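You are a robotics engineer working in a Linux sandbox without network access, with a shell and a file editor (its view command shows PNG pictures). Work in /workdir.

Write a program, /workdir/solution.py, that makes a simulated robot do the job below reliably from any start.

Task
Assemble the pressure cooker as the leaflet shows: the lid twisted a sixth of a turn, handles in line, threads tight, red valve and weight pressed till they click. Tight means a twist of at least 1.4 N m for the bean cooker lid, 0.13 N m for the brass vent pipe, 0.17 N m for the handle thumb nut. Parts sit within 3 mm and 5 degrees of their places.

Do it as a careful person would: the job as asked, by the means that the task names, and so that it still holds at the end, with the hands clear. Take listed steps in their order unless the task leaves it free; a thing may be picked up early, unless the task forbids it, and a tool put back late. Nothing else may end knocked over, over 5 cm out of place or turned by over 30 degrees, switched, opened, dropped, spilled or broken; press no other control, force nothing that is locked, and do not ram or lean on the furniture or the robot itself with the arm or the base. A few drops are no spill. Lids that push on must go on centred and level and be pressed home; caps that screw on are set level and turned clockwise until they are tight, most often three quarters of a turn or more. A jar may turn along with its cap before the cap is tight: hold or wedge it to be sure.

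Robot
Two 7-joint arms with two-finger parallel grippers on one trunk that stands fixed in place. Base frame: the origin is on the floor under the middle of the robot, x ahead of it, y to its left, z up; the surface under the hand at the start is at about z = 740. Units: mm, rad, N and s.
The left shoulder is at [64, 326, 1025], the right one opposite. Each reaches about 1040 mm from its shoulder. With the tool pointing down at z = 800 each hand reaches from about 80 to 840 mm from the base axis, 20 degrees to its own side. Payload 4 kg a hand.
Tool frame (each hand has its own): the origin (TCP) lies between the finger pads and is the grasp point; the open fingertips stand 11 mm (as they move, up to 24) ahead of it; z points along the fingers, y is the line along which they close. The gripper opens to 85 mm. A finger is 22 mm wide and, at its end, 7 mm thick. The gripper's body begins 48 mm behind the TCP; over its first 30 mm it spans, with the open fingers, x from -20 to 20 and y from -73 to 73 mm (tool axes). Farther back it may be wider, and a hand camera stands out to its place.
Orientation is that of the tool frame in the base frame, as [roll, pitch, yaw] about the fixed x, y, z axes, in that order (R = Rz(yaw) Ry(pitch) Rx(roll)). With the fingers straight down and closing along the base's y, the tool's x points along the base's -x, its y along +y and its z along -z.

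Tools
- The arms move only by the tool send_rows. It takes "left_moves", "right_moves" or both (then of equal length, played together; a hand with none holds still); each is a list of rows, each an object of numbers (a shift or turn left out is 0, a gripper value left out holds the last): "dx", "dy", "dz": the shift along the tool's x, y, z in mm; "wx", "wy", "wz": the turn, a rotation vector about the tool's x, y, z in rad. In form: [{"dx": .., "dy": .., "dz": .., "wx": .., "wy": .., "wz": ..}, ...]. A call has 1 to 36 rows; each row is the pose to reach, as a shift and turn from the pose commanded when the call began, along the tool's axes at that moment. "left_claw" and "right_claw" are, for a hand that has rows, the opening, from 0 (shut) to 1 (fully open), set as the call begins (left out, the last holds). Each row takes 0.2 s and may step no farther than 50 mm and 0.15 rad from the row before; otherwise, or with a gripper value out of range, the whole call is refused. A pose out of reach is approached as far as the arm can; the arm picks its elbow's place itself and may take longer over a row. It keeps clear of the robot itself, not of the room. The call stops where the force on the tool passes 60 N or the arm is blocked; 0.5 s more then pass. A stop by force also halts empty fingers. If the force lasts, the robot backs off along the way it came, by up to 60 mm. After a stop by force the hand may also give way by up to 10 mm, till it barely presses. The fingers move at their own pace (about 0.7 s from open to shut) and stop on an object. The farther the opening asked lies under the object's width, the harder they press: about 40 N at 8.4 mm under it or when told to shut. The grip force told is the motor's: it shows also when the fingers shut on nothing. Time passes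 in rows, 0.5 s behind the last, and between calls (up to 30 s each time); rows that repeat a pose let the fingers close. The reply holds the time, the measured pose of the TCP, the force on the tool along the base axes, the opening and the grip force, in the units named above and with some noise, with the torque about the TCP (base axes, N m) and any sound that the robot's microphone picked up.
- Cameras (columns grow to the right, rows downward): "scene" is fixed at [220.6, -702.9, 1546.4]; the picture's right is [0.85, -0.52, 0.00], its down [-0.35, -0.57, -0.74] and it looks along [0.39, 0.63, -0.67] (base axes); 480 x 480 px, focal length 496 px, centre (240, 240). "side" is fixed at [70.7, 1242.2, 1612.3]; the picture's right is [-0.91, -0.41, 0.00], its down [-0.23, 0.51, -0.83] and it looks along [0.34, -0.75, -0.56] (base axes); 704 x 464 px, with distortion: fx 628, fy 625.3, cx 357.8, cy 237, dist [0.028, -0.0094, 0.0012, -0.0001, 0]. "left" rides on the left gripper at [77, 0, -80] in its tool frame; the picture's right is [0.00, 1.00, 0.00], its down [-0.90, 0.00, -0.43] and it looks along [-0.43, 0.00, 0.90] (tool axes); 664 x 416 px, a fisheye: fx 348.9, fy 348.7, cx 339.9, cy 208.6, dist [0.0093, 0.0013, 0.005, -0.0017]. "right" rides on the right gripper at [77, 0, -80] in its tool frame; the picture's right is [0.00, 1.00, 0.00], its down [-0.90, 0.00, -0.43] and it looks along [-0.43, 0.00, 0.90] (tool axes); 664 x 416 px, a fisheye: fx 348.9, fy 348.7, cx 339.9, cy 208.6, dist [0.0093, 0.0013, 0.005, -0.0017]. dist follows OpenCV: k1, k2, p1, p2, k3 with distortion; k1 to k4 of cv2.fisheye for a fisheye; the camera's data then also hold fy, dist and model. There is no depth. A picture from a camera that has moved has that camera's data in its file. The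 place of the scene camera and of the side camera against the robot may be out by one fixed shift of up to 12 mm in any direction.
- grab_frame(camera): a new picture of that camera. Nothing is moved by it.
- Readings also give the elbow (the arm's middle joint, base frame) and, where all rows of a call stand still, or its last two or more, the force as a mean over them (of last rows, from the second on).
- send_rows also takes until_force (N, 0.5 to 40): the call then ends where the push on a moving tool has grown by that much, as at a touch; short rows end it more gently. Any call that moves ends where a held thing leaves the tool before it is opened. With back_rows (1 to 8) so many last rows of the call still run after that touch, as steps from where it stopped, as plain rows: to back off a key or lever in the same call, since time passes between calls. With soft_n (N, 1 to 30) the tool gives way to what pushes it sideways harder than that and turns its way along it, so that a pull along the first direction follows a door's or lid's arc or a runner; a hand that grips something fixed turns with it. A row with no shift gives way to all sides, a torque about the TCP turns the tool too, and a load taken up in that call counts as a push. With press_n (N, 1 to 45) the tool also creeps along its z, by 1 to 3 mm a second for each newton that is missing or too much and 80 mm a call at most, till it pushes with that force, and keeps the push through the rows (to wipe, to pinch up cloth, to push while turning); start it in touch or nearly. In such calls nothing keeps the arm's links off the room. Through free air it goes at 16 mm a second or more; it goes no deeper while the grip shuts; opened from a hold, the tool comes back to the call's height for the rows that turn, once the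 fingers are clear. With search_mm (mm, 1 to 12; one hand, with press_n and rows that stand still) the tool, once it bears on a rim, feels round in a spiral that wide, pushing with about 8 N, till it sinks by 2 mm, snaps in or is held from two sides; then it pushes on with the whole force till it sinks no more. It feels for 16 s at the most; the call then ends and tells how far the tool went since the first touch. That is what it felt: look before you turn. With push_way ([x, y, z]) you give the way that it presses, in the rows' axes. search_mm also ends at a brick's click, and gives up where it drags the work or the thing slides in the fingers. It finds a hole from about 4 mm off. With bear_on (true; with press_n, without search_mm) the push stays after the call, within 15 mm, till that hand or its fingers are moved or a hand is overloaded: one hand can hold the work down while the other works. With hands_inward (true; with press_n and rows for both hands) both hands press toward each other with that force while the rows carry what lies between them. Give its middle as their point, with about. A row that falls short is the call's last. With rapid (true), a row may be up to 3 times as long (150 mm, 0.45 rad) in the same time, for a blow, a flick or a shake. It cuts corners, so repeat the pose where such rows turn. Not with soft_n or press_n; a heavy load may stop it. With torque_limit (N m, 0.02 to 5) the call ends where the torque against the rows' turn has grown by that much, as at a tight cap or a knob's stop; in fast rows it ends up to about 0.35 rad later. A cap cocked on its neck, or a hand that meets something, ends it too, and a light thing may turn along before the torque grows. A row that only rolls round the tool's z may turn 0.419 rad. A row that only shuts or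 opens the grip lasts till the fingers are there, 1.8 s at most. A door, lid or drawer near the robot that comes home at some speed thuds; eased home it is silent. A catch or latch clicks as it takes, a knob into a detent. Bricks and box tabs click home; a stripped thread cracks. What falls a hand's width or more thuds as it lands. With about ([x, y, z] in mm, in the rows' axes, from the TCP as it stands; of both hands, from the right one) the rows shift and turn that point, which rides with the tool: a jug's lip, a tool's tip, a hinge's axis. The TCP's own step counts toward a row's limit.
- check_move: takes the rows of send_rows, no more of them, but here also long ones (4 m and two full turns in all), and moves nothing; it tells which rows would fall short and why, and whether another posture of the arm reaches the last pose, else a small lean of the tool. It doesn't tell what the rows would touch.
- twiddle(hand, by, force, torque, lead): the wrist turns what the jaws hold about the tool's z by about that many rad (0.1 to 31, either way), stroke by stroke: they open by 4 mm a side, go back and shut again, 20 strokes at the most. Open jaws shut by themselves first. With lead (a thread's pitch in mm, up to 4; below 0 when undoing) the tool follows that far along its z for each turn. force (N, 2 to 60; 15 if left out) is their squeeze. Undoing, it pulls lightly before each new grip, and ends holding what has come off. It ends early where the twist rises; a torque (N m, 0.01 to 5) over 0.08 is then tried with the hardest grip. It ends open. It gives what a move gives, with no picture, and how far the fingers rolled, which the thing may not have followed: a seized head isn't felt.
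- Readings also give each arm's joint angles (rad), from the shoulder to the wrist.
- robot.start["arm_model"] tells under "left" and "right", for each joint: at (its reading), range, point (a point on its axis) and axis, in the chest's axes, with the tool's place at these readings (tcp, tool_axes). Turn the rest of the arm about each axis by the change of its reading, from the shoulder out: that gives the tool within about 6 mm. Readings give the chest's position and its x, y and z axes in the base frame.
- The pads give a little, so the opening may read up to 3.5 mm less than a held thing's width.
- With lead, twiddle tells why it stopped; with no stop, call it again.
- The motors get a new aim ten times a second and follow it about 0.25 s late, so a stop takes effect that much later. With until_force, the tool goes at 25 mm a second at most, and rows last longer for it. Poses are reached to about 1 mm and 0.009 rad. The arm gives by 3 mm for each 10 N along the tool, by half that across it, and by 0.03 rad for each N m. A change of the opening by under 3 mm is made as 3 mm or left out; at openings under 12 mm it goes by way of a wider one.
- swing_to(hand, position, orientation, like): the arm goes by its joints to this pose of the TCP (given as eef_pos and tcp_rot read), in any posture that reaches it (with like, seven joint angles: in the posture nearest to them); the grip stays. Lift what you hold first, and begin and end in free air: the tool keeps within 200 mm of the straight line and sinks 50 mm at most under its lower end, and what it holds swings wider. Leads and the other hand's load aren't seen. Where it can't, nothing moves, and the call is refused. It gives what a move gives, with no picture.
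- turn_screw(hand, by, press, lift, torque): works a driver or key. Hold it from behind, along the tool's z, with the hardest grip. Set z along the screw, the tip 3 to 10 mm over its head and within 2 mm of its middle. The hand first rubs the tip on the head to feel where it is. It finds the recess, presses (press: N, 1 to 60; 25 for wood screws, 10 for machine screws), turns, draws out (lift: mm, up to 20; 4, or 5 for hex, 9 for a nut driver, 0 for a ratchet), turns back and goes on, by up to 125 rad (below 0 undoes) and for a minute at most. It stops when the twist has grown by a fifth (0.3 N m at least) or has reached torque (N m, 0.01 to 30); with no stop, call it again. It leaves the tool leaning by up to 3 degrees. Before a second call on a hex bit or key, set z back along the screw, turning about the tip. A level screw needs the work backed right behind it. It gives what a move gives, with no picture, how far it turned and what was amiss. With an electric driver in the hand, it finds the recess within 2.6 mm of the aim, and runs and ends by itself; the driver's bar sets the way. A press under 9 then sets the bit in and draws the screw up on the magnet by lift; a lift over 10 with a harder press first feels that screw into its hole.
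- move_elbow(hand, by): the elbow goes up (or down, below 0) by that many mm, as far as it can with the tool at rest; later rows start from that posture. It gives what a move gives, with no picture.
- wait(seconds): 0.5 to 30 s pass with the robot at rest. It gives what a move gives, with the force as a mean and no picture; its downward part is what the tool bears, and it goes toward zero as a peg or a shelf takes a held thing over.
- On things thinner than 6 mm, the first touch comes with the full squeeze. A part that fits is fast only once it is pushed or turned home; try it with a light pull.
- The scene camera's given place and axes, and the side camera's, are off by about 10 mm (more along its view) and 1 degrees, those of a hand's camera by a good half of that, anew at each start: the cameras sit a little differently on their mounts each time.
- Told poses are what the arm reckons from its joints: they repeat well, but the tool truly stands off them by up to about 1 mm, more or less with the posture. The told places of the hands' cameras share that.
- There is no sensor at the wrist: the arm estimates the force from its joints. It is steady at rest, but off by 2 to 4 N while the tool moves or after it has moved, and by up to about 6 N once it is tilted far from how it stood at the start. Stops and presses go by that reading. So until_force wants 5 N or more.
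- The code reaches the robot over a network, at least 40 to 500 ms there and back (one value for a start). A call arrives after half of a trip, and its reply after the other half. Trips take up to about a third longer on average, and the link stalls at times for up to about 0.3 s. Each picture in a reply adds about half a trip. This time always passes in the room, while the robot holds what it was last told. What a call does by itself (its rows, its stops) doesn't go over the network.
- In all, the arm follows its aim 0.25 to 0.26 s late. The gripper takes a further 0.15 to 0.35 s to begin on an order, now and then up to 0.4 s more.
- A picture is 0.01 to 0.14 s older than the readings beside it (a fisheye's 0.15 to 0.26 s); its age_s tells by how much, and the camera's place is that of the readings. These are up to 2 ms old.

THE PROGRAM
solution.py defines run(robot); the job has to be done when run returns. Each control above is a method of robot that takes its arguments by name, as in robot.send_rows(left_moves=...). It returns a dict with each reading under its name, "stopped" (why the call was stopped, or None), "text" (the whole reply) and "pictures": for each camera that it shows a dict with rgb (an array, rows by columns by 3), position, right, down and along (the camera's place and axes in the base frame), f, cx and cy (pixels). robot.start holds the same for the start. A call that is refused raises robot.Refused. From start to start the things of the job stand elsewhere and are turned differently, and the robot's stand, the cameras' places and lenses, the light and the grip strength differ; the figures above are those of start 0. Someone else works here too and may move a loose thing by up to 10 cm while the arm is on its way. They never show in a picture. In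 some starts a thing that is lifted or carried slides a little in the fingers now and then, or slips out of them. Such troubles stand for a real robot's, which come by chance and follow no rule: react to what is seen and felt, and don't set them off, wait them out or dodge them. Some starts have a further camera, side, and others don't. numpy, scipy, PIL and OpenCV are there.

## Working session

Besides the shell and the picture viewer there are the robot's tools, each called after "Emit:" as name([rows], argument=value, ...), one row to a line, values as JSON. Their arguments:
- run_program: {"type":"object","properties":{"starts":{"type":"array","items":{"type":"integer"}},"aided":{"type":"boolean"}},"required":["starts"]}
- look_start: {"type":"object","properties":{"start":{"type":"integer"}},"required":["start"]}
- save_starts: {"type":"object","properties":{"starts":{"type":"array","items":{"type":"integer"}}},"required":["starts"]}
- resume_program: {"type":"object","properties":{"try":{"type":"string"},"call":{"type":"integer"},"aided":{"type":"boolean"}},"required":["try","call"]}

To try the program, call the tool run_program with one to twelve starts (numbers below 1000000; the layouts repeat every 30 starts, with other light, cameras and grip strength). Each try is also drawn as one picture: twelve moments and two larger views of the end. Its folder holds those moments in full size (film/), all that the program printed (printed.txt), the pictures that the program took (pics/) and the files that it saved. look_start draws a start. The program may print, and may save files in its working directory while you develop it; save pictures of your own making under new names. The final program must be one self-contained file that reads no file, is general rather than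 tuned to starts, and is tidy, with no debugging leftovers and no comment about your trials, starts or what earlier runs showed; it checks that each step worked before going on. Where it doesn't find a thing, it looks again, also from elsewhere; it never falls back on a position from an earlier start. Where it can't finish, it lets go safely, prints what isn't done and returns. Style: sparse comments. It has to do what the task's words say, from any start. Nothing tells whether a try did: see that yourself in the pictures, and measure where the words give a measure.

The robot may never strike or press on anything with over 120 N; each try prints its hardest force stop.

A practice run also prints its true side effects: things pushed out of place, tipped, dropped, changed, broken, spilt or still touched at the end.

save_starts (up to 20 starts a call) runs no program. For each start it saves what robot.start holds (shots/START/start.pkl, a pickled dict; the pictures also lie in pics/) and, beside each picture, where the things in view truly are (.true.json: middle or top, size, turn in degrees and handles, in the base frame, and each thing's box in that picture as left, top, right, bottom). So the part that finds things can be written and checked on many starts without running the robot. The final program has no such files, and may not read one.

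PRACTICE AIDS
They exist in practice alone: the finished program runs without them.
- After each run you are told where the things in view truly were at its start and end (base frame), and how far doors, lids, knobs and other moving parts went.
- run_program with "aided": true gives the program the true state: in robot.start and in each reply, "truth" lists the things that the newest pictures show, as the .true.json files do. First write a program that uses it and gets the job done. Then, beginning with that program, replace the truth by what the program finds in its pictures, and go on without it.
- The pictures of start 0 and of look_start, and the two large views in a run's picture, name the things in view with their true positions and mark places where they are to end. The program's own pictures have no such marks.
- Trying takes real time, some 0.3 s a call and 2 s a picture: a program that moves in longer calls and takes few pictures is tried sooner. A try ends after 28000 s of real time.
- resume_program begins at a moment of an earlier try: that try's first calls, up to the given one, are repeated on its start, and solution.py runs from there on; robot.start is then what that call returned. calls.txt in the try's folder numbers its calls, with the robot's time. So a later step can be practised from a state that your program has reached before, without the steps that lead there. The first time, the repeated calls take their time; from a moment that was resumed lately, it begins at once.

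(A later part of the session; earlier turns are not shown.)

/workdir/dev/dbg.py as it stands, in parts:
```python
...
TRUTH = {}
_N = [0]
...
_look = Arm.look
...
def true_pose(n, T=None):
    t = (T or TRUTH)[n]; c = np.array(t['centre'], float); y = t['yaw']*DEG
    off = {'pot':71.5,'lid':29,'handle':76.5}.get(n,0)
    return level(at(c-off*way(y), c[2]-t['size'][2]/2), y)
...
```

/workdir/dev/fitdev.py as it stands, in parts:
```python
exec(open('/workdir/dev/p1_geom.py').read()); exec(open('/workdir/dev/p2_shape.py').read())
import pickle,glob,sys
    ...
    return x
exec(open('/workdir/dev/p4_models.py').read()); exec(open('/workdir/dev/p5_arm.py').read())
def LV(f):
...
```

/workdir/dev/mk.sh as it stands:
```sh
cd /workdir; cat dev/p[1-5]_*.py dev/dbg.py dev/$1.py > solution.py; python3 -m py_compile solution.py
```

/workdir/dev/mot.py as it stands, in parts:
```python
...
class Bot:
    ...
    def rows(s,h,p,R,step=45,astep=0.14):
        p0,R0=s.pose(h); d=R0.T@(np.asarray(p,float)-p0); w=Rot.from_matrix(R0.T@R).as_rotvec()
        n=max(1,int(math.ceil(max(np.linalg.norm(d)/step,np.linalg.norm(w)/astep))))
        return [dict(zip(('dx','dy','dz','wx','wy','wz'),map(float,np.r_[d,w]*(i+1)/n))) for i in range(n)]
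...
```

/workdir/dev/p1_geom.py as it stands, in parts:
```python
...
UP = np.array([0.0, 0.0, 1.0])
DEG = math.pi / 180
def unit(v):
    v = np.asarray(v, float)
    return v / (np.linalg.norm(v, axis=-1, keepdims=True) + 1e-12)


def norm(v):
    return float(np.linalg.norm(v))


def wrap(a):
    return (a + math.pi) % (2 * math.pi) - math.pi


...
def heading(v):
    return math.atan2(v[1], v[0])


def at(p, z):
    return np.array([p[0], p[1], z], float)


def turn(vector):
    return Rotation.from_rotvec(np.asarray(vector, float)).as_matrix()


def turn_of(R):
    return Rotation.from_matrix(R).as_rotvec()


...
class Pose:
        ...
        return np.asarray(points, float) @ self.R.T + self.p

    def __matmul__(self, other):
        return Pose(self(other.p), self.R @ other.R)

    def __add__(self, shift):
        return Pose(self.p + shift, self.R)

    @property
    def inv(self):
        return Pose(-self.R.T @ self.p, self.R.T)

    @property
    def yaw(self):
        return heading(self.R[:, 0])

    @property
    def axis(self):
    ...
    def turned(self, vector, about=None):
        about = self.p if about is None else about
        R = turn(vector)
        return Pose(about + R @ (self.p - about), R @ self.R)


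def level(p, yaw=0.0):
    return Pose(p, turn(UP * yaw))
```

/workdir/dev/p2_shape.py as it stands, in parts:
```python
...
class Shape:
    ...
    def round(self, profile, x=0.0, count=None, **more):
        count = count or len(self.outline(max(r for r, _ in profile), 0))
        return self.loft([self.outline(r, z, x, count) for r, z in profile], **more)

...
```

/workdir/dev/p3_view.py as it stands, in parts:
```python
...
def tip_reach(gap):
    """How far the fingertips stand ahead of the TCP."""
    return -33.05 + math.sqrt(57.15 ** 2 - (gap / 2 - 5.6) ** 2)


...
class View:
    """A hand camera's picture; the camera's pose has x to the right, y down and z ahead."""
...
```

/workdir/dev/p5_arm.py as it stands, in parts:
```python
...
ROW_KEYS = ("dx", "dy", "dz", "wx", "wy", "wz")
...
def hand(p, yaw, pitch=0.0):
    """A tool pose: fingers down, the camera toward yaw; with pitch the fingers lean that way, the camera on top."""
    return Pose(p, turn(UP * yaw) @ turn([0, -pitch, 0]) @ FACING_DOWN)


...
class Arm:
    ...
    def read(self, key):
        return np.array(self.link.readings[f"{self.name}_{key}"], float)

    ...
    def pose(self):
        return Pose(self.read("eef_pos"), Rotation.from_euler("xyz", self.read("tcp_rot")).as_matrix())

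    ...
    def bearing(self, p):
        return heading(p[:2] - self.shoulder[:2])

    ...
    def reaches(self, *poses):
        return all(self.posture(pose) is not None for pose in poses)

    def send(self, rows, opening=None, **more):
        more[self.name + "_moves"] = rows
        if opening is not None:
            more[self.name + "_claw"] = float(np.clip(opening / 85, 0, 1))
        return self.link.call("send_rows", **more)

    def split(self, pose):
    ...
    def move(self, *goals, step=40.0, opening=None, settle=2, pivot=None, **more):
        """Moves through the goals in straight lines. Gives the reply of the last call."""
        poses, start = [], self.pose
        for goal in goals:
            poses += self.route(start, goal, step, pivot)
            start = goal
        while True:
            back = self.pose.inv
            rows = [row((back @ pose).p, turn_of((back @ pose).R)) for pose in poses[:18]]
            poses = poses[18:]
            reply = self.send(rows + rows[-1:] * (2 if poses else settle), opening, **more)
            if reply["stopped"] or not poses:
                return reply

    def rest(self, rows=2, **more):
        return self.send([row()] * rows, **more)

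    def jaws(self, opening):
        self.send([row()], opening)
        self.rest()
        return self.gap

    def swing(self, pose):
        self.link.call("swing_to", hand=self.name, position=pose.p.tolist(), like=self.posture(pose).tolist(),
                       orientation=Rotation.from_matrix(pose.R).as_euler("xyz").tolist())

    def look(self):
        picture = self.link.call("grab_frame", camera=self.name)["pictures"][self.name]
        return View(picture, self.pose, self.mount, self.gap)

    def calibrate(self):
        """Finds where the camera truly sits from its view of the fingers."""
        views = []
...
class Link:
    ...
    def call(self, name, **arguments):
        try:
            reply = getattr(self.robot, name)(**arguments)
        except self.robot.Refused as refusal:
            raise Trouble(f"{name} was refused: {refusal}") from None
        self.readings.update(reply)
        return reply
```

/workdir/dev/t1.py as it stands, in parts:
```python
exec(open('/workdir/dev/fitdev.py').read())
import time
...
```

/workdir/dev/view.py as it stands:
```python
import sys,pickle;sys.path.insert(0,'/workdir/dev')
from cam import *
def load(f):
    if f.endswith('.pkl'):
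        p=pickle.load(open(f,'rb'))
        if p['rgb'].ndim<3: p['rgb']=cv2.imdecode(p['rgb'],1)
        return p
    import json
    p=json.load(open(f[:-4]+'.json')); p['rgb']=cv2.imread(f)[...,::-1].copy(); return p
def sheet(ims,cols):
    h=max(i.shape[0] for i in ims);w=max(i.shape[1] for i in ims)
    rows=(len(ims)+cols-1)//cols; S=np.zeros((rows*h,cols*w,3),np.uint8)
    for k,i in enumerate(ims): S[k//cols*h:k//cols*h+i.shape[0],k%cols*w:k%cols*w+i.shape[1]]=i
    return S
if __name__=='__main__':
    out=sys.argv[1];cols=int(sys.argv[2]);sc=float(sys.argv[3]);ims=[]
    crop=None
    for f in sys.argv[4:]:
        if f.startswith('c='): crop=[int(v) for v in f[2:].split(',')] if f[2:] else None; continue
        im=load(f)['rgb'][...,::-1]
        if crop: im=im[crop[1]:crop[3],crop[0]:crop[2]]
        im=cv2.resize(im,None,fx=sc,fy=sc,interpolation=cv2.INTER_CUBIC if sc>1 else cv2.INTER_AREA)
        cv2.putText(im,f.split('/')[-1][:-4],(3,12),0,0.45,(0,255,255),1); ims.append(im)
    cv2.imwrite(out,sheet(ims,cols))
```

Emit:
run_program(starts=[0], aided=true)

```text
start 0: the program ran to its end; ended at 71 s after 39 calls; force stops 0; side effects: none; picture: runs/009_start0/film.png
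truly, at the start (base frame, mm): bean cooker pot middle [642.0, 86.0, 801.0], turned -82.0 degrees; cooker sealing ring middle [673.0, -304.0, 745.0], turned 55.0 degrees; cooker lid handle middle [444.0, 255.0, 749.0], turned 78.0 degrees; valve washer middle [437.0, -97.0, 759.0], turned -87.0 degrees; bean cooker lid middle [648.0, 481.0, 773.0], turned -107.0 degrees; handle thumb nut middle [467.0, -173.0, 756.0], turned -87.0 degrees; red safety valve middle [585.0, -384.0, 750.0], turned 62.0 degrees; brass vent pipe middle [700.0, -346.0, 749.0], turned 47.0 degrees; valve weight middle [642.0, -290.0, 759.0], turned 2.0 degrees; valve board middle [440.0, -152.0, 753.0], turned -87.0 degrees
truly, at the end (base frame, mm): bean cooker pot middle [540.0, 90.0, 801.0], turned -82.0 degrees; cooker sealing ring middle [673.0, -304.0, 745.0], turned 55.0 degrees; cooker lid handle middle [444.0, 256.0, 749.0], turned 77.0 degrees; valve washer middle [437.0, -97.0, 759.0], turned -87.0 degrees; bean cooker lid middle [648.0, 481.0, 773.0], turned -107.0 degrees; handle thumb nut middle [467.0, -173.0, 756.0], turned -87.0 degrees; red safety valve middle [585.0, -384.0, 750.0], turned 62.0 degrees; brass vent pipe middle [700.0, -346.0, 749.0], turned 47.0 degrees; valve weight middle [642.0, -290.0, 759.0], turned 2.0 degrees; valve board middle [440.0, -152.0, 753.0], turned -87.0 degrees
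19.9,1079.9] F[-0.8,1.1,-0.7] M[-0.07,-0.18,-0.13] g42.4/0.1 
  #11 look right
  #12 26.9 send r {'right_claw': 1.0} p[449.9,-420.3,1079.8] F[-1.0,0.5,-0.9] M[0.13,-0.09,-0.07] g85.3/0.0 
  #13 28.0 send r  p[449.9,-420.3,1079.8] F[-0.9,0.5,-0.9] M[0.13,-0.08,-0.06] g85.3/0.0 
  #14 look right
True [-3.3  1.6 14.3] [-0.7  0.5 -1.6]
  #15 31.6 send l {'left_claw': 0.47} p[450.0,150.2,1000.0] F[0.7,-0.3,2.1] M[-0.25,0.18,-0.08] g40.3/0.1 
no reach
  #16 look right
  #17 35.5 send l {'left_claw': 1.0} p[449.6,150.1,1000.4] F[1.6,-1.6,0.2] M[0.06,0.25,0.06] g85.3/0.0 
  #18 look right
  #19 37.1 send l {'left_claw': 0.18} p[450.2,149.9,999.9] F[-1.1,-1.5,2.1] M[0.05,-0.11,0.09] g14.5/0.1 
  #20 look right
  #21 39.1 send r  p[450.1,-419.9,999.2] F[-0.3,1.7,0.4] M[-0.04,-0.03,0.02] g85.3/0.0 
  #22 42.8 send l  p[450.8,419.5,1000.5] F[0.4,0.2,3.0] M[-0.36,0.22,-0.1] g14.5/0.2 
  #23 45.3 send r {'right_claw': 0.24} p[560.1,-520.0,790.3] F[0.9,1.7,1.7] M[-0.15,0.07,0.02] g20.4/0.1 
  #24 46.3 send r  p[559.7,-519.8,790.0] F[0.8,1.7,1.8] M[-0.15,0.05,0.02] g20.4/0.1 
  #25 49.4 send r {'until_force': 6} p[559.0,-519.6,763.7] F[-0.1,0.2,2.0] M[0.0,0.14,-0.03] g20.4/0.1 stopped in row 12 (right hand): the force on the tool changed by as much as was asked; the commanded pose now lies on the row's line,as far along as the tool got
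  #26 50.7 send r  p[559.2,-519.7,763.7] F[0.5,-0.1,1.2] M[0.0,0.15,-0.03] g20.4/0.1 
23.914572323506476 739.7854276764936
  #27 53.0 send r  p[560.7,-520.2,1000.1] F[-1.0,0.2,0.3] M[0.03,-0.14,-0.03] g20.4/0.1 
[632.  156.8 739.5] yaw -82.0 tilt 0.0
True True
  #28 57.1 send l {'left_claw': 0.59} p[542.2,184.1,979.8] F[1.1,-0.4,0.6] M[-0.15,0.21,0.03] g50.4/0.0 
  #29 look left
  #30 59.9 send l  p[541.8,183.9,851.6] F[0.2,1.0,1.2] M[-0.31,-0.04,0.03] g50.4/0.1 
  #31 61.4 send l {'left_claw': 0.0} p[542.3,183.7,851.9] F[0.8,-2.1,1.8] M[-0.2,-0.57,-0.01] g14.7/40.0 
  #32 62.5 send l  p[542.1,183.8,851.9] F[-0.7,-1.1,3.0] M[-0.27,-0.69,-0.06] g14.7/39.9 
  #33 look left
  #34 65.7 send l  p[441.5,184.6,853.4] F[1.3,-0.1,2.5] M[-0.18,-0.55,0.36] g14.7/39.9 
  #35 look left
[531.  159.8 740.5] yaw -82.0 tilt 0.0
  #36 67.4 send l {'left_claw': 0.59} p[441.6,184.5,852.8] F[-0.4,0.1,1.9] M[-0.24,0.1,-0.06] g50.4/0.1 
  #37 68.5 send l  p[441.6,184.5,852.9] F[-0.3,0.0,1.9] M[-0.23,0.12,-0.07] g50.4/0.0 
  #38 70.2 send l  p[441.5,184.8,973.4] F[-1.7,0.0,0.3] M[-0.24,-0.21,-0.03] g50.4/0.0 
  #39 look left
[530.  160.8 739.5] yaw -82.0 tilt 0.0
```

```bash
cd /workdir; cat > dev/x0.py <<'EOF'


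def arms(robot, cal=True):
    link = Link(robot)
    L, R = Arm(link, 'left'), Arm(link, 'right')
    for a in (L, R) if cal else ():
        p = np.array([450, a.side*420, 1080.])
        a.swing(hand(p, a.bearing(p)))
        a.calibrate()
    return link, L, R

def either(a, p, yaw, pitch=0):
    ys = sorted([yaw, yaw+math.pi], key=lambda y: abs(wrap(y - a.bearing(p))))
    return hand(p, ys[0], pitch)

def park(a):
    a.move(Pose(at(a.pose.p, max(a.pose.p[2], 1000)), a.pose.R), hand([450, a.side*420, 1050], 0))

def tp(*names):
    for n in names: print('TRUE', n, TRUTH[n]['centre'], TRUTH[n]['yaw'], TRUTH[n]['tilt'], TRUTH[n]['foot_top_z'])

def seeall(link):
    link.call('grab_frame', camera='scene')
EOF
cat > dev/e5b.py <<'EOF'


def run(robot):
    link, L, R = arms(robot)
    pot = true_pose('pot')
    d = unit(at(L.shoulder - pot.p, 0))
    g = either(L, pot.p + d*94 + UP*114, heading(d) + math.pi/2)
    L.move(g + UP*100, opening=50)
    L.move(g, step=20)
    L.jaws(0)
    L.move(level([600, 40, pot.p[2]], -90*DEG) @ pot.inv @ g, step=12)
    L.jaws(50)
    L.move(L.pose + UP*120)
    L.look()
    tp('pot')
    park(L)
    ring = true_pose('ring')
    d = unit(at(R.shoulder - ring.p, 0))
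    g = either(R, at(ring.p + d*93, 744 + tip_reach(10)), heading(d) + math.pi/2)
    R.move(g + UP*100, opening=30)
    R.look()
    R.move(g, step=15)
    R.jaws(0)
    R.look()
    R.move(g + UP*30, step=10)
    R.look(); tp('ring')
    R.move(g + UP*170, step=25)
    R.look(); tp('ring')
    seeall(link)
    pot = true_pose('pot')
    d = unit(at(R.shoulder - pot.p, 0))
    g = either(R, at(pot.p + d*93, 740 + 117 + 4 + tip_reach(10)), heading(d) + math.pi/2)
    R.move(g + UP*40, step=25)
    R.look(); tp('ring', 'pot')
    R.move(g + UP*12, step=10)
    R.look(); tp('ring', 'pot')
    R.move(g + UP*2.5, step=2, until_force=6)
    R.look(); tp('ring', 'pot')
    R.jaws(22)
    R.look(); tp('ring', 'pot')
    R.move(g + UP*80, step=20)
    R.look(); tp('ring', 'pot')
    park(R)
EOF
cat dev/x0.py dev/e5b.py > dev/e5.py; sh dev/mk.sh e5
```

```text
(no output)
```

Emit:
run_program(starts=[0], aided=true)

```text
start 0: the program ran to its end; ended at 85 s after 48 calls; force stops 0; side effects: none; picture: runs/010_start0/film.png
truly, at the start (base frame, mm): bean cooker pot middle [642.0, 86.0, 801.0], turned -82.0 degrees; cooker sealing ring middle [673.0, -304.0, 745.0], turned 55.0 degrees; cooker lid handle middle [444.0, 255.0, 749.0], turned 78.0 degrees; valve washer middle [437.0, -97.0, 759.0], turned -87.0 degrees; bean cooker lid middle [648.0, 481.0, 773.0], turned -107.0 degrees; handle thumb nut middle [467.0, -173.0, 756.0], turned -87.0 degrees; red safety valve middle [585.0, -384.0, 750.0], turned 62.0 degrees; brass vent pipe middle [700.0, -346.0, 749.0], turned 47.0 degrees; valve weight middle [642.0, -290.0, 759.0], turned 2.0 degrees; valve board middle [440.0, -152.0, 753.0], turned -87.0 degrees
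truly, at the end (base frame, mm): bean cooker pot middle [601.0, -27.0, 801.0], turned -89.0 degrees; cooker sealing ring middle [462.0, -52.0, 814.0], turned -86.0 degrees; cooker lid handle middle [444.0, 255.0, 749.0], turned 78.0 degrees; valve washer middle [437.0, -97.0, 759.0], turned -87.0 degrees; bean cooker lid middle [648.0, 481.0, 773.0], turned -107.0 degrees; handle thumb nut middle [467.0, -173.0, 756.0], turned -87.0 degrees; red safety valve middle [585.0, -384.0, 750.0], turned 62.0 degrees; brass vent pipe middle [700.0, -346.0, 749.0], turned 47.0 degrees; valve weight middle [642.0, -290.0, 759.0], turned 2.0 degrees; valve board middle [440.0, -152.0, 753.0], turned -87.0 degrees
2 45.9 send l  p[513.3,80.8,973.4] F[-0.3,0.4,1.0] M[-0.17,-0.09,-0.16] g49.6/0.1 
  #23 look left
TRUE pot [601.0, -27.0, 801.0] -89.0 0 [740.0, 863.0]
  #24 50.6 send l  p[450.1,420.1,1048.8] F[1.4,-0.9,1.9] M[0.03,0.25,-0.01] g49.6/0.1 
  #25 54.7 send r {'right_claw': 0.35} p[580.6,-308.1,867.9] F[-1.4,-0.2,0.2] M[0.03,-0.26,0.04] g30.4/0.2 
  #26 look right
  #27 57.5 send r  p[579.7,-308.0,767.8] F[-0.3,0.2,-0.1] M[0.01,0.02,-0.09] g30.4/0.1 
  #28 59.0 send r {'right_claw': 0.0} p[579.8,-308.0,768.0] F[-0.3,0.9,0.3] M[-0.08,-0.04,-0.07] g9.2/40.3 
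  #29 60.1 send r  p[579.8,-308.1,768.0] F[0.2,0.5,0.7] M[0.06,0.05,-0.1] g9.2/40.0 
  #30 look right
  #31 62.2 send r  p[580.2,-308.1,798.7] F[-0.5,1.5,-1.9] M[-0.21,0.13,-0.09] g9.2/40.1 
  #32 look right
TRUE ring [673.0, -304.0, 776.0] 55.0 0 [770.0, 781.0]
  #33 64.8 send r  p[579.4,-307.6,937.6] F[0.0,-0.2,-0.3] M[0.13,0.04,-0.18] g9.2/39.5 
  #34 look right
TRUE ring [672.0, -304.0, 915.0] 54.0 0 [909.0, 920.0]
  #36 70.3 send r  p[529.2,-38.5,925.8] F[0.0,0.2,0.6] M[0.04,-0.01,0.03] g9.2/39.8 
  #37 71.8 send r  p[523.1,-8.9,925.5] F[0.2,0.8,-0.5] M[0.04,0.02,-0.08] g9.2/39.7 
  #38 look right
TRUE ring [448.0, -62.0, 902.0] -93.0 0 [897.0, 908.0]
TRUE pot [601.0, -27.0, 801.0] -89.0 0 [740.0, 863.0]
  #39 73.7 send r  p[522.8,-8.8,896.9] F[-0.2,0.7,-1.2] M[0.08,-0.06,0.06] g9.2/39.7 
  #40 look right
TRUE ring [447.0, -62.0, 874.0] -93.0 0 [868.0, 879.0]
TRUE pot [601.0, -27.0, 801.0] -89.0 0 [740.0, 863.0]
  #41 76.0 send r {'until_force': 6} p[523.6,-8.0,890.9] F[0.1,0.5,0.3] M[-0.11,-0.06,0.02] g9.2/40.3 stopped in row 6 (right hand): the force on the tool changed by as much as was asked; the commanded pose now lies on the row's line,as far along as the tool got
  #42 look right
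TRUE ring [448.0, -61.0, 868.0] -93.0 0 [863.0, 873.0]
TRUE pot [601.0, -27.0, 801.0] -89.0 0 [740.0, 863.0]
  #43 77.5 send r {'right_claw': 0.26} p[523.7,-8.0,891.0] F[0.7,0.2,-0.5] M[-0.01,0.08,0.01] g22.5/0.0 
  #44 78.6 send r  p[523.6,-8.0,890.9] F[0.7,0.2,-0.5] M[-0.02,0.08,0.01] g22.5/0.0 
  #45 look right
TRUE ring [462.0, -52.0, 814.0] -86.0 38 [725.0, 903.0]
TRUE pot [601.0, -27.0, 801.0] -89.0 0 [740.0, 863.0]
  #46 80.8 send r  p[523.1,-9.0,965.5] F[-0.3,0.1,0.6] M[-0.07,0.01,0.01] g22.5/0.0 
  #47 look right
TRUE ring [462.0, -52.0, 814.0] -86.0 38 [725.0, 903.0]
TRUE pot [601.0, -27.0, 801.0] -89.0 0 [740.0, 863.0]
  #48 84.6 send r  p[448.0,-420.0,1049.8] F[-0.8,1.3,-0.2] M[-0.13,-0.07,0.08] g22.5/0.0
```

```bash
cd /workdir; sed -n '30,40p' runs/010_start0/calls.txt | cut -c1-150; cat > dev/e5b.py <<'EOF'


def run(robot):
    link, L, R = arms(robot, False)
    seeall(link)
    pot = true_pose('pot')
    ring = level([672.5,-304,909.8])
    held = R.pose.inv @ ring
    print(held.p)
    d = unit(at(R.shoulder - pot.p, 0))
    dy = wrap(heading(d) - heading(R.pose.p - ring.p))
    g = level(at(pot.p, 740+117), dy) @ held.inv
    R.move(g + UP*40, step=25)
    R.look(); tp('ring', 'pot')
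    R.move(g + UP*12, step=10)
    R.look(); tp('ring', 'pot')
    R.move(g + UP*2.5, step=2)
    R.look(); tp('ring', 'pot')
    R.jaws(22)
    R.look(); tp('ring', 'pot')
    R.move(g + UP*80, step=20)
    R.look(); tp('ring', 'pot')
    park(R)
EOF
cat dev/x0.py dev/e5b.py > dev/e5.py; sh dev/mk.sh e5
```

```text
30 60.3 s grab_frame
31 62.2 s send_rows
32 62.4 s grab_frame
33 64.8 s send_rows
34 65.0 s grab_frame
35 65.3 s grab_frame
36 70.3 s send_rows
37 71.8 s send_rows
38 71.9 s grab_frame
39 73.7 s send_rows
40 73.9 s grab_frame
```

Emit:
resume_program(try="010_start0", call=34, aided=true)

```text
start 0: the program crashed; ended at 65 s after 0 calls; force stops 0; side effects: pc gasket is still touched; picture: runs/011_start0/film.png
truly, at the start (base frame, mm): bean cooker pot middle [642.0, 86.0, 801.0], turned -82.0 degrees; cooker sealing ring middle [673.0, -304.0, 745.0], turned 55.0 degrees; cooker lid handle middle [444.0, 255.0, 749.0], turned 78.0 degrees; valve washer middle [437.0, -97.0, 759.0], turned -87.0 degrees; bean cooker lid middle [648.0, 481.0, 773.0], turned -107.0 degrees; handle thumb nut middle [467.0, -173.0, 756.0], turned -87.0 degrees; red safety valve middle [585.0, -384.0, 750.0], turned 62.0 degrees; brass vent pipe middle [700.0, -346.0, 749.0], turned 47.0 degrees; valve weight middle [642.0, -290.0, 759.0], turned 2.0 degrees; valve board middle [440.0, -152.0, 753.0], turned -87.0 degrees
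truly, at the end (base frame, mm): bean cooker pot middle [601.0, -27.0, 801.0], turned -89.0 degrees; cooker sealing ring middle [672.0, -304.0, 914.0], turned 54.0 degrees; cooker lid handle middle [444.0, 255.0, 749.0], turned 78.0 degrees; valve washer middle [437.0, -97.0, 759.0], turned -87.0 degrees; bean cooker lid middle [648.0, 481.0, 773.0], turned -107.0 degrees; handle thumb nut middle [467.0, -173.0, 756.0], turned -87.0 degrees; red safety valve middle [585.0, -384.0, 750.0], turned 62.0 degrees; brass vent pipe middle [700.0, -346.0, 749.0], turned 47.0 degrees; valve weight middle [642.0, -290.0, 759.0], turned 2.0 degrees; valve board middle [440.0, -152.0, 753.0], turned -87.0 degrees
Traceback (most recent call last):
  File "solution.py", line 610, in run
    link, L, R = arms(robot, False)
                 ~~~~^^^^^^^^^^^^^^
  File "solution.py", line 588, in arms
    L, R = Arm(link, 'left'), Arm(link, 'right')
           ~~~^^^^^^^^^^^^^^
  File "solution.py", line 418, in __init__
    picture = start["pictures"][name]
              ~~~~~~~~~~~~~~~~~^^^^^^
KeyError: 'left'
```

```bash
cd /workdir; python3 - <<'EOF'
import re
s=open('dev/p5_arm.py').read()
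s=s.replace('''        picture = start["pictures"][name]
        axes = Rotation.from_matrix(np.transpose([picture[k] for k in ("right", "down", "along")])).as_matrix()
        self.mount = self.pose.inv @ Pose(picture["position"], axes)
''','''        self.mount = None
''')
s=s.replace('''        picture = self.link.call("grab_frame", camera=self.name)["pictures"][self.name]
        return View''','''        picture = self.link.call("grab_frame", camera=self.name)["pictures"][self.name]
        if self.mount is None:
            axes = Rotation.from_matrix(np.transpose([picture[k] for k in ("right", "down", "along")]))
            self.mount = self.pose.inv @ Pose(picture["position"], axes.as_matrix())
        return View''')
open('dev/p5_arm.py','w').write(s)
s=open('dev/dbg.py').read()
s=s.replace('''    picture = self.link.call("grab_frame", camera=self.name)["pictures"][self.name]
    v = View(picture, self.pose, self.mount, self.gap); v.n = _N[0]
''','''    v = _look(self); v.n = _N[0]; picture = self.link.readings['pictures'][self.name]
''')
open('dev/dbg.py','w').write(s)
exec(open('dev/fitdev.py').read())
m={}
for f in sorted(glob.glob('runs/010_start0/v*.pkl')):
    p=load(f); m[p['hand']]=(p['mount'][0].tolist(),p['mount'][1].tolist())
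s=open('dev/x0.py').read()
s=s.replace("    return link, L, R","    if not cal:\n        for a in (L, R): a.mount = Pose(*MOUNTS[a.name])\n    return link, L, R")
open('dev/x0.py','w').write(s+'\nMOUNTS = %r\n'%m)
EOF
cat dev/x0.py dev/e5b.py > dev/e5.py; sh dev/mk.sh e5
```

```text
(no output)
```

Emit:
resume_program(try="010_start0", call=33, aided=true)

```text
start 0: the program ran to its end; ended at 83 s after 13 calls; force stops 0; side effects: none; picture: runs/012_start0/film.png
truly, at the start (base frame, mm): bean cooker pot middle [642.0, 86.0, 801.0], turned -82.0 degrees; cooker sealing ring middle [673.0, -304.0, 745.0], turned 55.0 degrees; cooker lid handle middle [444.0, 255.0, 749.0], turned 78.0 degrees; valve washer middle [437.0, -97.0, 759.0], turned -87.0 degrees; bean cooker lid middle [648.0, 481.0, 773.0], turned -107.0 degrees; handle thumb nut middle [467.0, -173.0, 756.0], turned -87.0 degrees; red safety valve middle [585.0, -384.0, 750.0], turned 62.0 degrees; brass vent pipe middle [700.0, -346.0, 749.0], turned 47.0 degrees; valve weight middle [642.0, -290.0, 759.0], turned 2.0 degrees; valve board middle [440.0, -152.0, 753.0], turned -87.0 degrees
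truly, at the end (base frame, mm): bean cooker pot middle [601.0, -27.0, 801.0], turned -89.0 degrees; cooker sealing ring middle [599.0, 45.0, 862.0], turned 87.0 degrees; cooker lid handle middle [444.0, 255.0, 749.0], turned 78.0 degrees; valve washer middle [437.0, -97.0, 759.0], turned -87.0 degrees; bean cooker lid middle [648.0, 481.0, 773.0], turned -107.0 degrees; handle thumb nut middle [467.0, -173.0, 756.0], turned -87.0 degrees; red safety valve middle [585.0, -384.0, 750.0], turned 62.0 degrees; brass vent pipe middle [700.0, -346.0, 749.0], turned 47.0 degrees; valve weight middle [642.0, -290.0, 759.0], turned 2.0 degrees; valve board middle [440.0, -152.0, 753.0], turned -87.0 degrees
[-0.  93.  27.8]
  #2 68.8 send r  p[522.8,-8.5,924.6] F[-1.2,1.3,-1.0] M[-0.16,-0.13,0.01] g9.2/39.3 
  #3 look right
TRUE ring [599.0, 44.0, 902.0] 87.0 0 [896.0, 907.0]
TRUE pot [601.0, -27.0, 801.0] -89.0 0 [740.0, 863.0]
  #4 70.7 send r  p[523.9,-9.4,896.2] F[-0.8,1.3,0.5] M[-0.2,-0.17,0.06] g9.2/39.9 
  #5 look right
TRUE ring [600.0, 44.0, 873.0] 87.0 0 [868.0, 878.0]
TRUE pot [601.0, -27.0, 801.0] -89.0 0 [740.0, 863.0]
  #6 73.1 send r  p[523.1,-8.5,887.8] F[0.4,0.3,0.9] M[-0.02,0.07,-0.01] g9.2/39.7 
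  #7 look right
TRUE ring [599.0, 45.0, 865.0] 87.0 0 [860.0, 870.0]
TRUE pot [601.0, -27.0, 801.0] -89.0 0 [740.0, 863.0]
  #8 74.7 send r {'right_claw': 0.26} p[523.2,-8.5,887.9] F[0.6,-0.1,1.3] M[0.05,0.06,0.01] g22.5/0.1 
  #9 75.8 send r  p[523.2,-8.4,887.9] F[0.7,0.0,1.3] M[0.04,0.08,0.01] g22.5/0.0 
  #10 look right
TRUE ring [599.0, 45.0, 862.0] 87.0 0 [857.0, 867.0]
TRUE pot [601.0, -27.0, 801.0] -89.0 0 [740.0, 863.0]
  #11 77.9 send r  p[523.7,-8.6,965.0] F[-2.0,-0.5,1.7] M[0.06,-0.33,-0.01] g22.5/0.0 
  #12 look right
TRUE ring [599.0, 45.0, 862.0] 87.0 0 [857.0, 867.0]
TRUE pot [601.0, -27.0, 801.0] -89.0 0 [740.0, 863.0]
  #13 82.9 send r  p[450.4,-420.2,1051.0] F[-0.3,1.6,0.4] M[-0.27,0.04,0.04] g22.5/0.1
```

```bash
cd /workdir; python3 - <<'EOF'
s=open('dev/p5_arm.py').read()
s=s.replace('''        self.mount = None
''','''        self.mount, self.aim = None, self.pose
''')
s=s.replace('''        return self.link.call("send_rows", **more)
''','''        reply = self.link.call("send_rows", **more)
        last = [rows[-1][key] for key in ROW_KEYS]
        self.aim = self.aim @ Pose(last[:3], turn(last[3:]))
        miss = self.aim.inv @ self.pose
        if reply["stopped"] or "press_n" in more or norm(miss.p) > 4 or norm(turn_of(miss.R)) > 0.05:
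            self.aim = self.pose
        return reply
''')
s=s.replace("poses, start = [], self.pose","poses, start = [], self.aim").replace("back = self.pose.inv\n            rows","back = self.aim.inv\n            rows")
s=s.replace('''.as_euler("xyz").tolist())
''','''.as_euler("xyz").tolist())
        self.aim = pose
''')
open('dev/p5_arm.py','w').write(s)
s=open('dev/dbg.py').read()
s+='''
_send = Arm.send
def _sent(self, *a, **k):
    r = _send(self, *a, **k); m = self.pose.p - self.aim.p
    if SHOWMISS: print('      miss', m, turn_of(self.pose.R @ self.aim.R.T)*1000)
    return r
Arm.send = _sent
SHOWMISS = False
'''
open('dev/dbg.py','w').write(s)
EOF
cat > dev/e5b.py <<'EOF'

SHOWMISS = True
def run(robot):
    link, L, R = arms(robot, False)
    seeall(link)
    pot, lid = true_pose('pot'), true_pose('lid')
    lid = level(at(lid.p, 740), lid.yaw)
    g = either(L, lid([0,0,34.5+tip_reach(28)]), lid.yaw+90*DEG)
    print('grip yaw', g.yaw/DEG)
    L.move(g + UP*100, opening=50)
    L.look()
    L.move(g, step=20)
    L.jaws(0)
    L.look(); tp('lid')
    held = L.pose.inv @ lid
    L.move(g + UP*30, step=10)
    L.rest(3)
    L.look(); tp('lid')
    L.move(g + UP*170, step=25)
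    L.look(); tp('lid')
    g = level(at(pot.p, 740+123-12), pot.yaw+60*DEG) @ held.inv
    print('set yaw', g.yaw/DEG, L.reaches(g))
    L.move(g + UP*50, step=25)
    L.look(); tp('lid','pot')
    L.move(g + UP*20, step=10)
    L.rest(3)
    L.move(g - UP*10, step=3, until_force=12, settle=0)
    L.rest(3)
    L.look(); tp('lid','pot','ring')
    R.look()
EOF
cat dev/x0.py dev/e5b.py > dev/e5.py; sh dev/mk.sh e5; tail -3 runs/012_start0/calls.txt
```

```text
44 77.9 s send_rows
45 78.1 s grab_frame
46 82.9 s send_rows
```

Emit:
resume_program(try="012_start0", call=46, aided=true)

```text
start 0: the program crashed; ended at 107 s after 17 calls; force stops 0; side effects: pc lid is still touched; picture: runs/013_start0/film.png
truly, at the start (base frame, mm): bean cooker pot middle [642.0, 86.0, 801.0], turned -82.0 degrees; cooker sealing ring middle [673.0, -304.0, 745.0], turned 55.0 degrees; cooker lid handle middle [444.0, 255.0, 749.0], turned 78.0 degrees; valve washer middle [437.0, -97.0, 759.0], turned -87.0 degrees; bean cooker lid middle [648.0, 481.0, 773.0], turned -107.0 degrees; handle thumb nut middle [467.0, -173.0, 756.0], turned -87.0 degrees; red safety valve middle [585.0, -384.0, 750.0], turned 62.0 degrees; brass vent pipe middle [700.0, -346.0, 749.0], turned 47.0 degrees; valve weight middle [642.0, -290.0, 759.0], turned 2.0 degrees; valve board middle [440.0, -152.0, 753.0], turned -87.0 degrees
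truly, at the end (base frame, mm): bean cooker pot middle [601.0, -27.0, 801.0], turned -89.0 degrees; cooker sealing ring middle [599.0, 45.0, 862.0], turned 87.0 degrees; cooker lid handle middle [444.0, 255.0, 749.0], turned 78.0 degrees; valve washer middle [437.0, -97.0, 759.0], turned -87.0 degrees; bean cooker lid middle [626.0, 35.0, 898.0], turned -29.0 degrees; handle thumb nut middle [467.0, -173.0, 756.0], turned -87.0 degrees; red safety valve middle [585.0, -384.0, 750.0], turned 62.0 degrees; brass vent pipe middle [700.0, -346.0, 749.0], turned 47.0 degrees; valve weight middle [642.0, -290.0, 759.0], turned 2.0 degrees; valve board middle [440.0, -152.0, 753.0], turned -87.0 degrees; pressure cooker leaflet middle [975.0, 85.0, 873.0], turned -98.0 degrees
grip yaw -16.999999999999996
  #2 85.7 send l {'left_claw': 0.59} p[656.2,510.5,898.4] F[0.2,0.4,2.2] M[-0.21,0.25,-0.12] g49.6/0.1 
      miss [-0.3  1.8  0.4] [4.  0.9 5.7]
  #3 look left
  #4 88.2 send l  p[655.8,510.4,798.0] F[0.0,-2.1,1.9] M[-0.05,-0.19,0.06] g49.6/0.1 
      miss [-0.7  1.7  0. ] [4.  0.9 5.7]
  #5 90.2 send l {'left_claw': 0.0} p[656.3,510.4,798.4] F[-0.2,-4.0,1.0] M[0.01,-0.18,0.03] g30.4/39.8 
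      miss [-0.2  1.7  0.4] [2.1 1.5 5.7]
  #6 91.3 send l  p[656.3,510.4,798.4] F[-0.1,-3.9,1.1] M[0.01,-0.22,0.02] g30.4/40.3 
      miss [-0.2  1.7  0.4] [2.1 1.5 5.7]
  #7 look left
TRUE lid [649.0, 483.0, 773.0] -107.0 0 [740.0, 806.0]
  #8 93.3 send l  p[655.8,510.2,828.0] F[-0.3,-0.9,-2.2] M[-0.12,0.13,0.08] g30.4/39.8 
      miss [-0.7  1.5  0. ] [4.  0.9 5.7]
  #9 94.5 send l  p[655.9,510.2,828.1] F[-0.2,-0.9,-2.2] M[-0.12,0.15,0.08] g30.4/39.7 
      miss [-0.6  1.5  0.1] [4.  0.9 5.7]
  #10 look left
TRUE lid [648.0, 482.0, 803.0] -107.0 0 [769.0, 836.0]
  #11 97.1 send l  p[656.2,509.9,968.7] F[-0.4,-0.1,-2.7] M[-0.18,-0.04,-0.14] g30.4/39.9 
      miss [-0.3  1.2  0.7] [4.  0.9 5.7]
  #12 look left
TRUE lid [649.0, 482.0, 943.0] -107.0 0 [910.0, 976.0]
set yaw 61.32692816169302 True
  #13 102.1 send l  p[602.7,70.1,959.1] F[-0.9,-0.4,-4.0] M[-0.1,0.03,0.06] g28.3/39.4 
      miss [ 1.5  1.  -0.8] [5.1 0.5 1.6]
  #14 103.4 send l  p[600.5,45.9,957.9] F[0.8,-0.5,0.2] M[-0.15,0.19,0.07] g28.3/39.7 
      miss [ 2.4  1.2 -1.5] [2.7 0.8 1.6]
  #15 look left
TRUE lid [627.0, 35.0, 927.0] -29.0 0 [893.0, 961.0]
TRUE pot [601.0, -27.0, 801.0] -89.0 0 [740.0, 863.0]
  #16 105.4 send l  p[600.0,46.3,928.5] F[1.2,-1.4,-0.2] M[-0.02,0.24,0.01] g28.3/40.1 
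      miss [ 1.9  1.6 -0.9] [2.7 0.8 1.6]
  #17 106.7 send l  p[600.0,46.3,928.5] F[1.2,-1.6,-0.3] M[0.0,0.25,0.01] g28.3/40.1 
      miss [ 1.9  1.6 -0.9] [2.7 0.8 2.6]
Traceback (most recent call last):
  File "solution.py", line 652, in run
    L.move(g - UP*10, step=3, until_force=12, settle=0)
           ~~^~~~~~~
TypeError: unsupported operand type(s) for -: 'Pose' and 'float'
```

```bash
cd /workdir; python3 - <<'EOF'
s=open('dev/p1_geom.py').read()
s=s.replace('''    @property
    def inv(self):''','''    def __sub__(self, shift):
        return Pose(self.p - shift, self.R)

    @property
    def inv(self):''')
open('dev/p1_geom.py','w').write(s)
EOF
cat > dev/e6b.py <<'EOF'

Link.call = _call
def run(robot):
    link, L, R = arms(robot, False)
    a = R
    g = hand([620, -50, 950], 0.5)
    a.swing(g)
    def show(t): print(t, np.round(a.pose.p - a.aim.p,2), np.round(turn_of(a.pose.R @ a.aim.R.T)*1000), link.readings['clock'])
    show('swing')
    for k in range(3): a.rest(); show('rest')
    for d in ([0.3,0,0],[0.3,0,0],[0.3,0,0],[-0.3,0,0],[-0.3,0,0],[0,.5,0],[0,-.5,0],[0,0,-1],[0,0,-1],[0,0,-10],[0,0,-10],[0,0,-10],[0,0,10],[0,0,-3],[20,0,0],[0,0,-10],[-20,0,0],[0,0,-10],[0,30,0],[0,0,50],[0,0,-50]):
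        a.move(a.aim + np.array(d,float), step=10); show(str(d))
    a.rest(5); show('rest')
    for y in (0.5,-0.5,-0.5,0.01,0.01,-0.01,-0.01):
        a.move(a.aim.turned(UP*y)); show('yaw %.2f'%y)
    print(a.rest()['text'])
EOF
cat dev/x0.py dev/e6b.py > dev/e6.py; sh dev/mk.sh e6
```

```text
(no output)
```

Emit:
resume_program(try="012_start0", call=46, aided=true)

```text
start 0: the program ran to its end; ended at 134 s after 34 calls; force stops 0; side effects: none; picture: runs/014_start0/film.png
truly, at the start (base frame, mm): bean cooker pot middle [642.0, 86.0, 801.0], turned -82.0 degrees; cooker sealing ring middle [673.0, -304.0, 745.0], turned 55.0 degrees; cooker lid handle middle [444.0, 255.0, 749.0], turned 78.0 degrees; valve washer middle [437.0, -97.0, 759.0], turned -87.0 degrees; bean cooker lid middle [648.0, 481.0, 773.0], turned -107.0 degrees; handle thumb nut middle [467.0, -173.0, 756.0], turned -87.0 degrees; red safety valve middle [585.0, -384.0, 750.0], turned 62.0 degrees; brass vent pipe middle [700.0, -346.0, 749.0], turned 47.0 degrees; valve weight middle [642.0, -290.0, 759.0], turned 2.0 degrees; valve board middle [440.0, -152.0, 753.0], turned -87.0 degrees
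truly, at the end (base frame, mm): bean cooker pot middle [601.0, -27.0, 801.0], turned -89.0 degrees; cooker sealing ring middle [599.0, 45.0, 862.0], turned 87.0 degrees; cooker lid handle middle [444.0, 255.0, 749.0], turned 78.0 degrees; valve washer middle [437.0, -97.0, 759.0], turned -87.0 degrees; bean cooker lid middle [648.0, 481.0, 773.0], turned -107.0 degrees; handle thumb nut middle [467.0, -173.0, 756.0], turned -87.0 degrees; red safety valve middle [585.0, -384.0, 750.0], turned 62.0 degrees; brass vent pipe middle [700.0, -346.0, 749.0], turned 47.0 degrees; valve weight middle [642.0, -290.0, 759.0], turned 2.0 degrees; valve board middle [440.0, -152.0, 753.0], turned -87.0 degrees; pressure cooker leaflet middle [975.0, 85.0, 873.0], turned -98.0 degrees
swing [-0.1 -0.4 -0.3] [-2. -3. -4.] 86.3
rest [ 0.  -0.5 -0.3] [-2. -3. -4.] 87.5
rest [ 0.  -0.5 -0.3] [-2. -3. -4.] 88.6
rest [ 0.  -0.5 -0.2] [-2. -3. -4.] 89.7
[0.3, 0, 0] [ 0.1 -0.4  0.5] [-3. -2. -4.] 91.0
[0.3, 0, 0] [-0.2 -0.4  0.7] [-2. -3. -4.] 92.2
[0.3, 0, 0] [ 0.1 -0.9  0.6] [-3. -2. -4.] 93.5
[-0.3, 0, 0] [ 0.4 -0.9  0.8] [-2. -3. -4.] 94.8
[-0.3, 0, 0] [-0.2 -0.3 -0.3] [-3. -2. -4.] 96.8
[0, 0.5, 0] [ 0.2 -0.1 -0.6] [-3. -2. -4.] 98.1
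[0, -0.5, 0] [ 0.2  0.4 -0.5] [-2. -3. -4.] 99.4
[0, 0, -1] [-0.1  0.3 -0.2] [-2. -3. -4.] 100.7
[0, 0, -1] [-0.2  0.2 -0.4] [-3. -2. -4.] 102.0
[0, 0, -10] [-0.3  0.1 -0.2] [-3. -2. -4.] 103.3
[0, 0, -10] [-0.1  0.6  0.2] [-2. -3. -4.] 104.6
[0, 0, -10] [-0.1  0.1 -0.3] [-3. -2. -4.] 105.9
[0, 0, 10] [-0.5  0.1 -0.4] [-2. -3. -4.] 107.2
[0, 0, -3] [-0.3  0.   0.3] [-3. -2. -4.] 108.5
[20, 0, 0] [ 0.1  0.  -0.8] [-3. -2. -4.] 110.0
[0, 0, -10] [-0.1  0.4 -0.2] [-3. -2. -4.] 111.3
[-20, 0, 0] [ 0.4  0.  -0. ] [-2. -3. -4.] 112.8
[0, 0, -10] [-0.2 -0.3 -0. ] [-3. -2. -4.] 114.0
[0, 30, 0] [ 0.1  0.1 -0.1] [-3. -2. -4.] 115.8
[0, 0, 50] [ 0.2 -0.2  0.2] [-2. -3. -4.] 117.8
[0, 0, -50] [ 0.1  0.  -0. ] [-3. -2. -4.] 119.9
rest [0.1 0.  0.1] [-2. -3. -4.] 121.6
yaw 0.50 [ 0.  -0.2 -0. ] [0. 0. 0.] 123.5
yaw -0.50 [-0.1 -0.4 -0.2] [3. 2. 1.] 125.4
yaw -0.50 [-0.1 -0.1  0.2] [6. 0. 4.] 127.3
yaw 0.01 [-0.1 -0.1 -0. ] [ 6.  0. -6.] 128.6
yaw 0.01 [-0.1 -0.1 -0. ] [ 6.  0. -1.] 129.9
yaw -0.01 [-0.1 -0.1 -0. ] [6. 0. 0.] 131.2
yaw -0.01 [-0.1 -0.1 -0. ] [5. 0. 1.] 132.5
clock: 133.6
left_eef_pos: [449.8, 419.8, 1048.8]
left_tcp_rot: [3.137, -0.003, -0.005]
left_ft_force: [-0.3, -0.3, 2.0]
left_mean force: [-0.34, -0.32, 1.98]
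left_moment: [-0.17, 0.0, 0.0]
left_finger_gap: 49.6
left_grasp_force: 0.1
left_joint angles: [-0.241, 0.227, -0.007, 1.59, -0.005, 1.323, 0.239]
left_elbow: [150.0, 358.0, 1435.1]
right_eef_pos: [620.2, -20.1, 905.0]
right_tcp_rot: [-3.137, 0.0, 0.001]
right_ft_force: [0.5, 0.9, -0.2]
right_mean force: [0.52, 0.82, -0.17]
right_moment: [-0.08, 0.12, -0.01]
right_finger_gap: 22.5
right_grasp_force: 0.1
right_joint angles: [0.539, 0.911, 0.103, 0.88, -0.087, 1.353, -0.457]
right_elbow: [348.0, -164.1, 1282.2]
right joints allow a turn about the tool's z of: [2.793, -3.84]
chest position: [-0.0, -0.1, 1024.9]
chest axes: [[1.0, 0.0, 0.0], [0.0, 1.0, 0.0], [0.0, 0.0, 1.0]]
```

```bash
cd /workdir; ls runs/013_start0/*.pkl; python3 dev/view.py v/1.png 2 2.5 c=230,150,450,350 runs/013_start0/v0003.pkl runs/013_start0/v0007.pkl runs/013_start0/v0012.pkl runs/013_start0/v0015.pkl
```

```text
runs/013_start0/v0003.pkl
runs/013_start0/v0007.pkl
runs/013_start0/v0010.pkl
runs/013_start0/v0012.pkl
runs/013_start0/v0015.pkl
```

View /workdir/v/1.png

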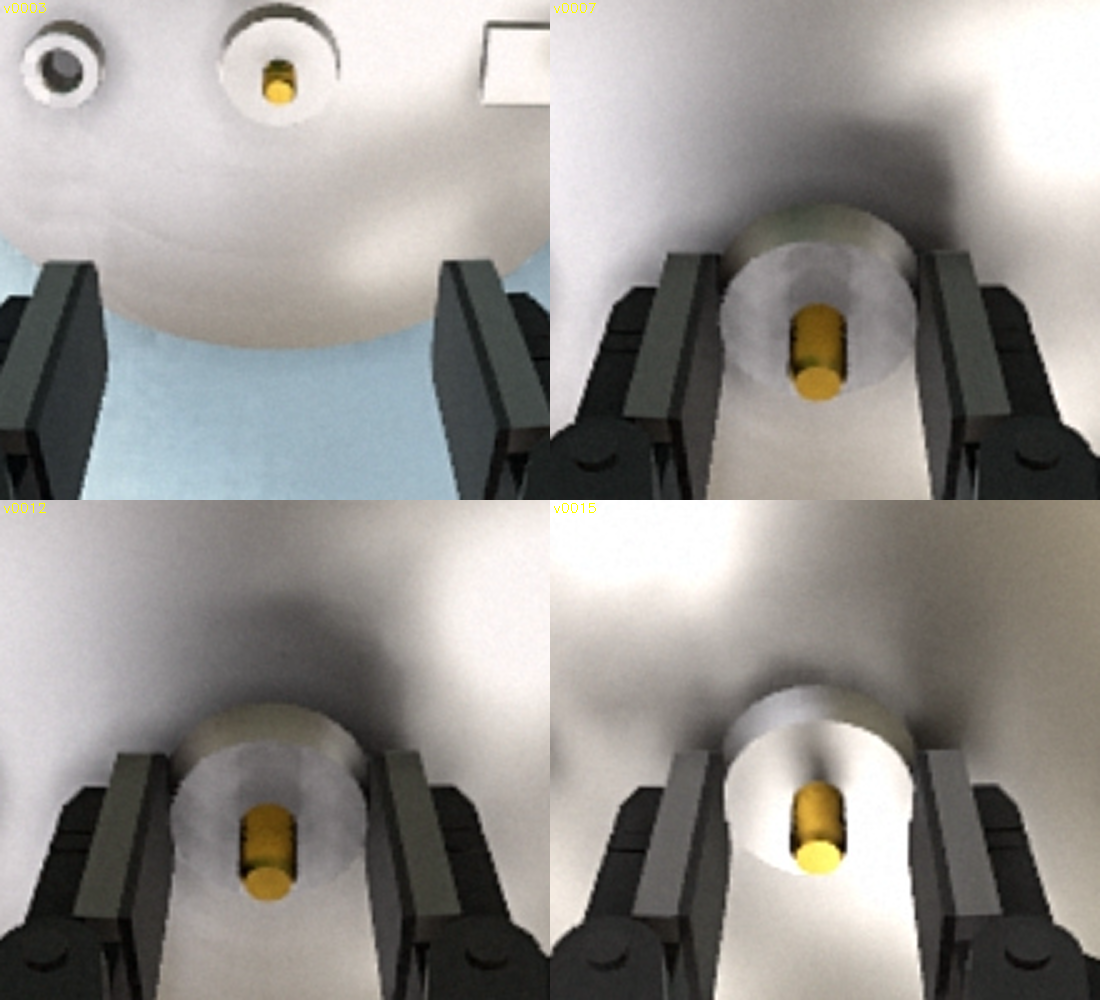

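```bash
cd /workdir; python3 - <<'EOF'
s=open('dev/p5_arm.py').read()
s=s.replace('''        if reply["stopped"] or "press_n" in more or norm(miss.p) > 4 or norm(turn_of(miss.R)) > 0.05:
            self.aim = self.pose
''','''        if reply["stopped"] or "press_n" in more or norm(miss.p) > 4 or norm(turn_of(miss.R)) > 0.03:
            self.aim = self.pose
        elif norm(last[:3]) > 45:
            self.aim = Pose(self.pose.p, self.aim.R)
''')
s=s.replace('''    def rest(self''','''    def trim(self, goal, pivot=(0, 0, 0)):
        """Corrects till a point of the tool frame truly lies where it does at the goal."""
        for _ in range(4):
            miss = goal(pivot) - self.pose(pivot)
            if norm(miss[:2]) < 0.35 and abs(miss[2]) < 0.8:
                break
            self.move(self.aim + 0.75 * miss)
        self.aim = Pose(self.pose.p, self.aim.R)

    def rest(self''')
open('dev/p5_arm.py','w').write(s)
EOF
cat > dev/e5b.py <<'EOF'

def run(robot):
    link, L, R = arms(robot, False)
    seeall(link)
    pot, lid = true_pose('pot'), true_pose('lid')
    lid = level(at(lid.p, 740), lid.yaw)
    g = either(L, lid([0,0,42.7+tip_reach(7)]), lid.yaw+90*DEG)
    L.move(g + UP*100, opening=40)
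    L.look()
    L.move(g, step=20)
    L.trim(g)
    L.jaws(0)
    L.look(); tp('lid')
    held = L.pose.inv @ lid
    L.move(g + UP*30, step=10)
    L.rest(3)
    L.look(); tp('lid')
    L.move(g + UP*170, step=25)
    L.look(); tp('lid')
    g = level(at(pot.p, 740+123-12), pot.yaw+60*DEG) @ held.inv
    print('set yaw', g.yaw/DEG, L.reaches(g))
    L.move(g + UP*50, step=25)
    L.look(); tp('lid','pot')
    L.move(g + UP*20, step=10)
    L.trim(g + UP*20)
    L.look(); tp('lid','pot')
    L.move(g - UP*10, step=3, until_force=12, settle=0)
    L.rest(3)
    L.look(); tp('lid','pot','ring')
    R.look()
EOF
cat dev/x0.py dev/e5b.py > dev/e5.py; sh dev/mk.sh e5
```

```text
(no output)
```

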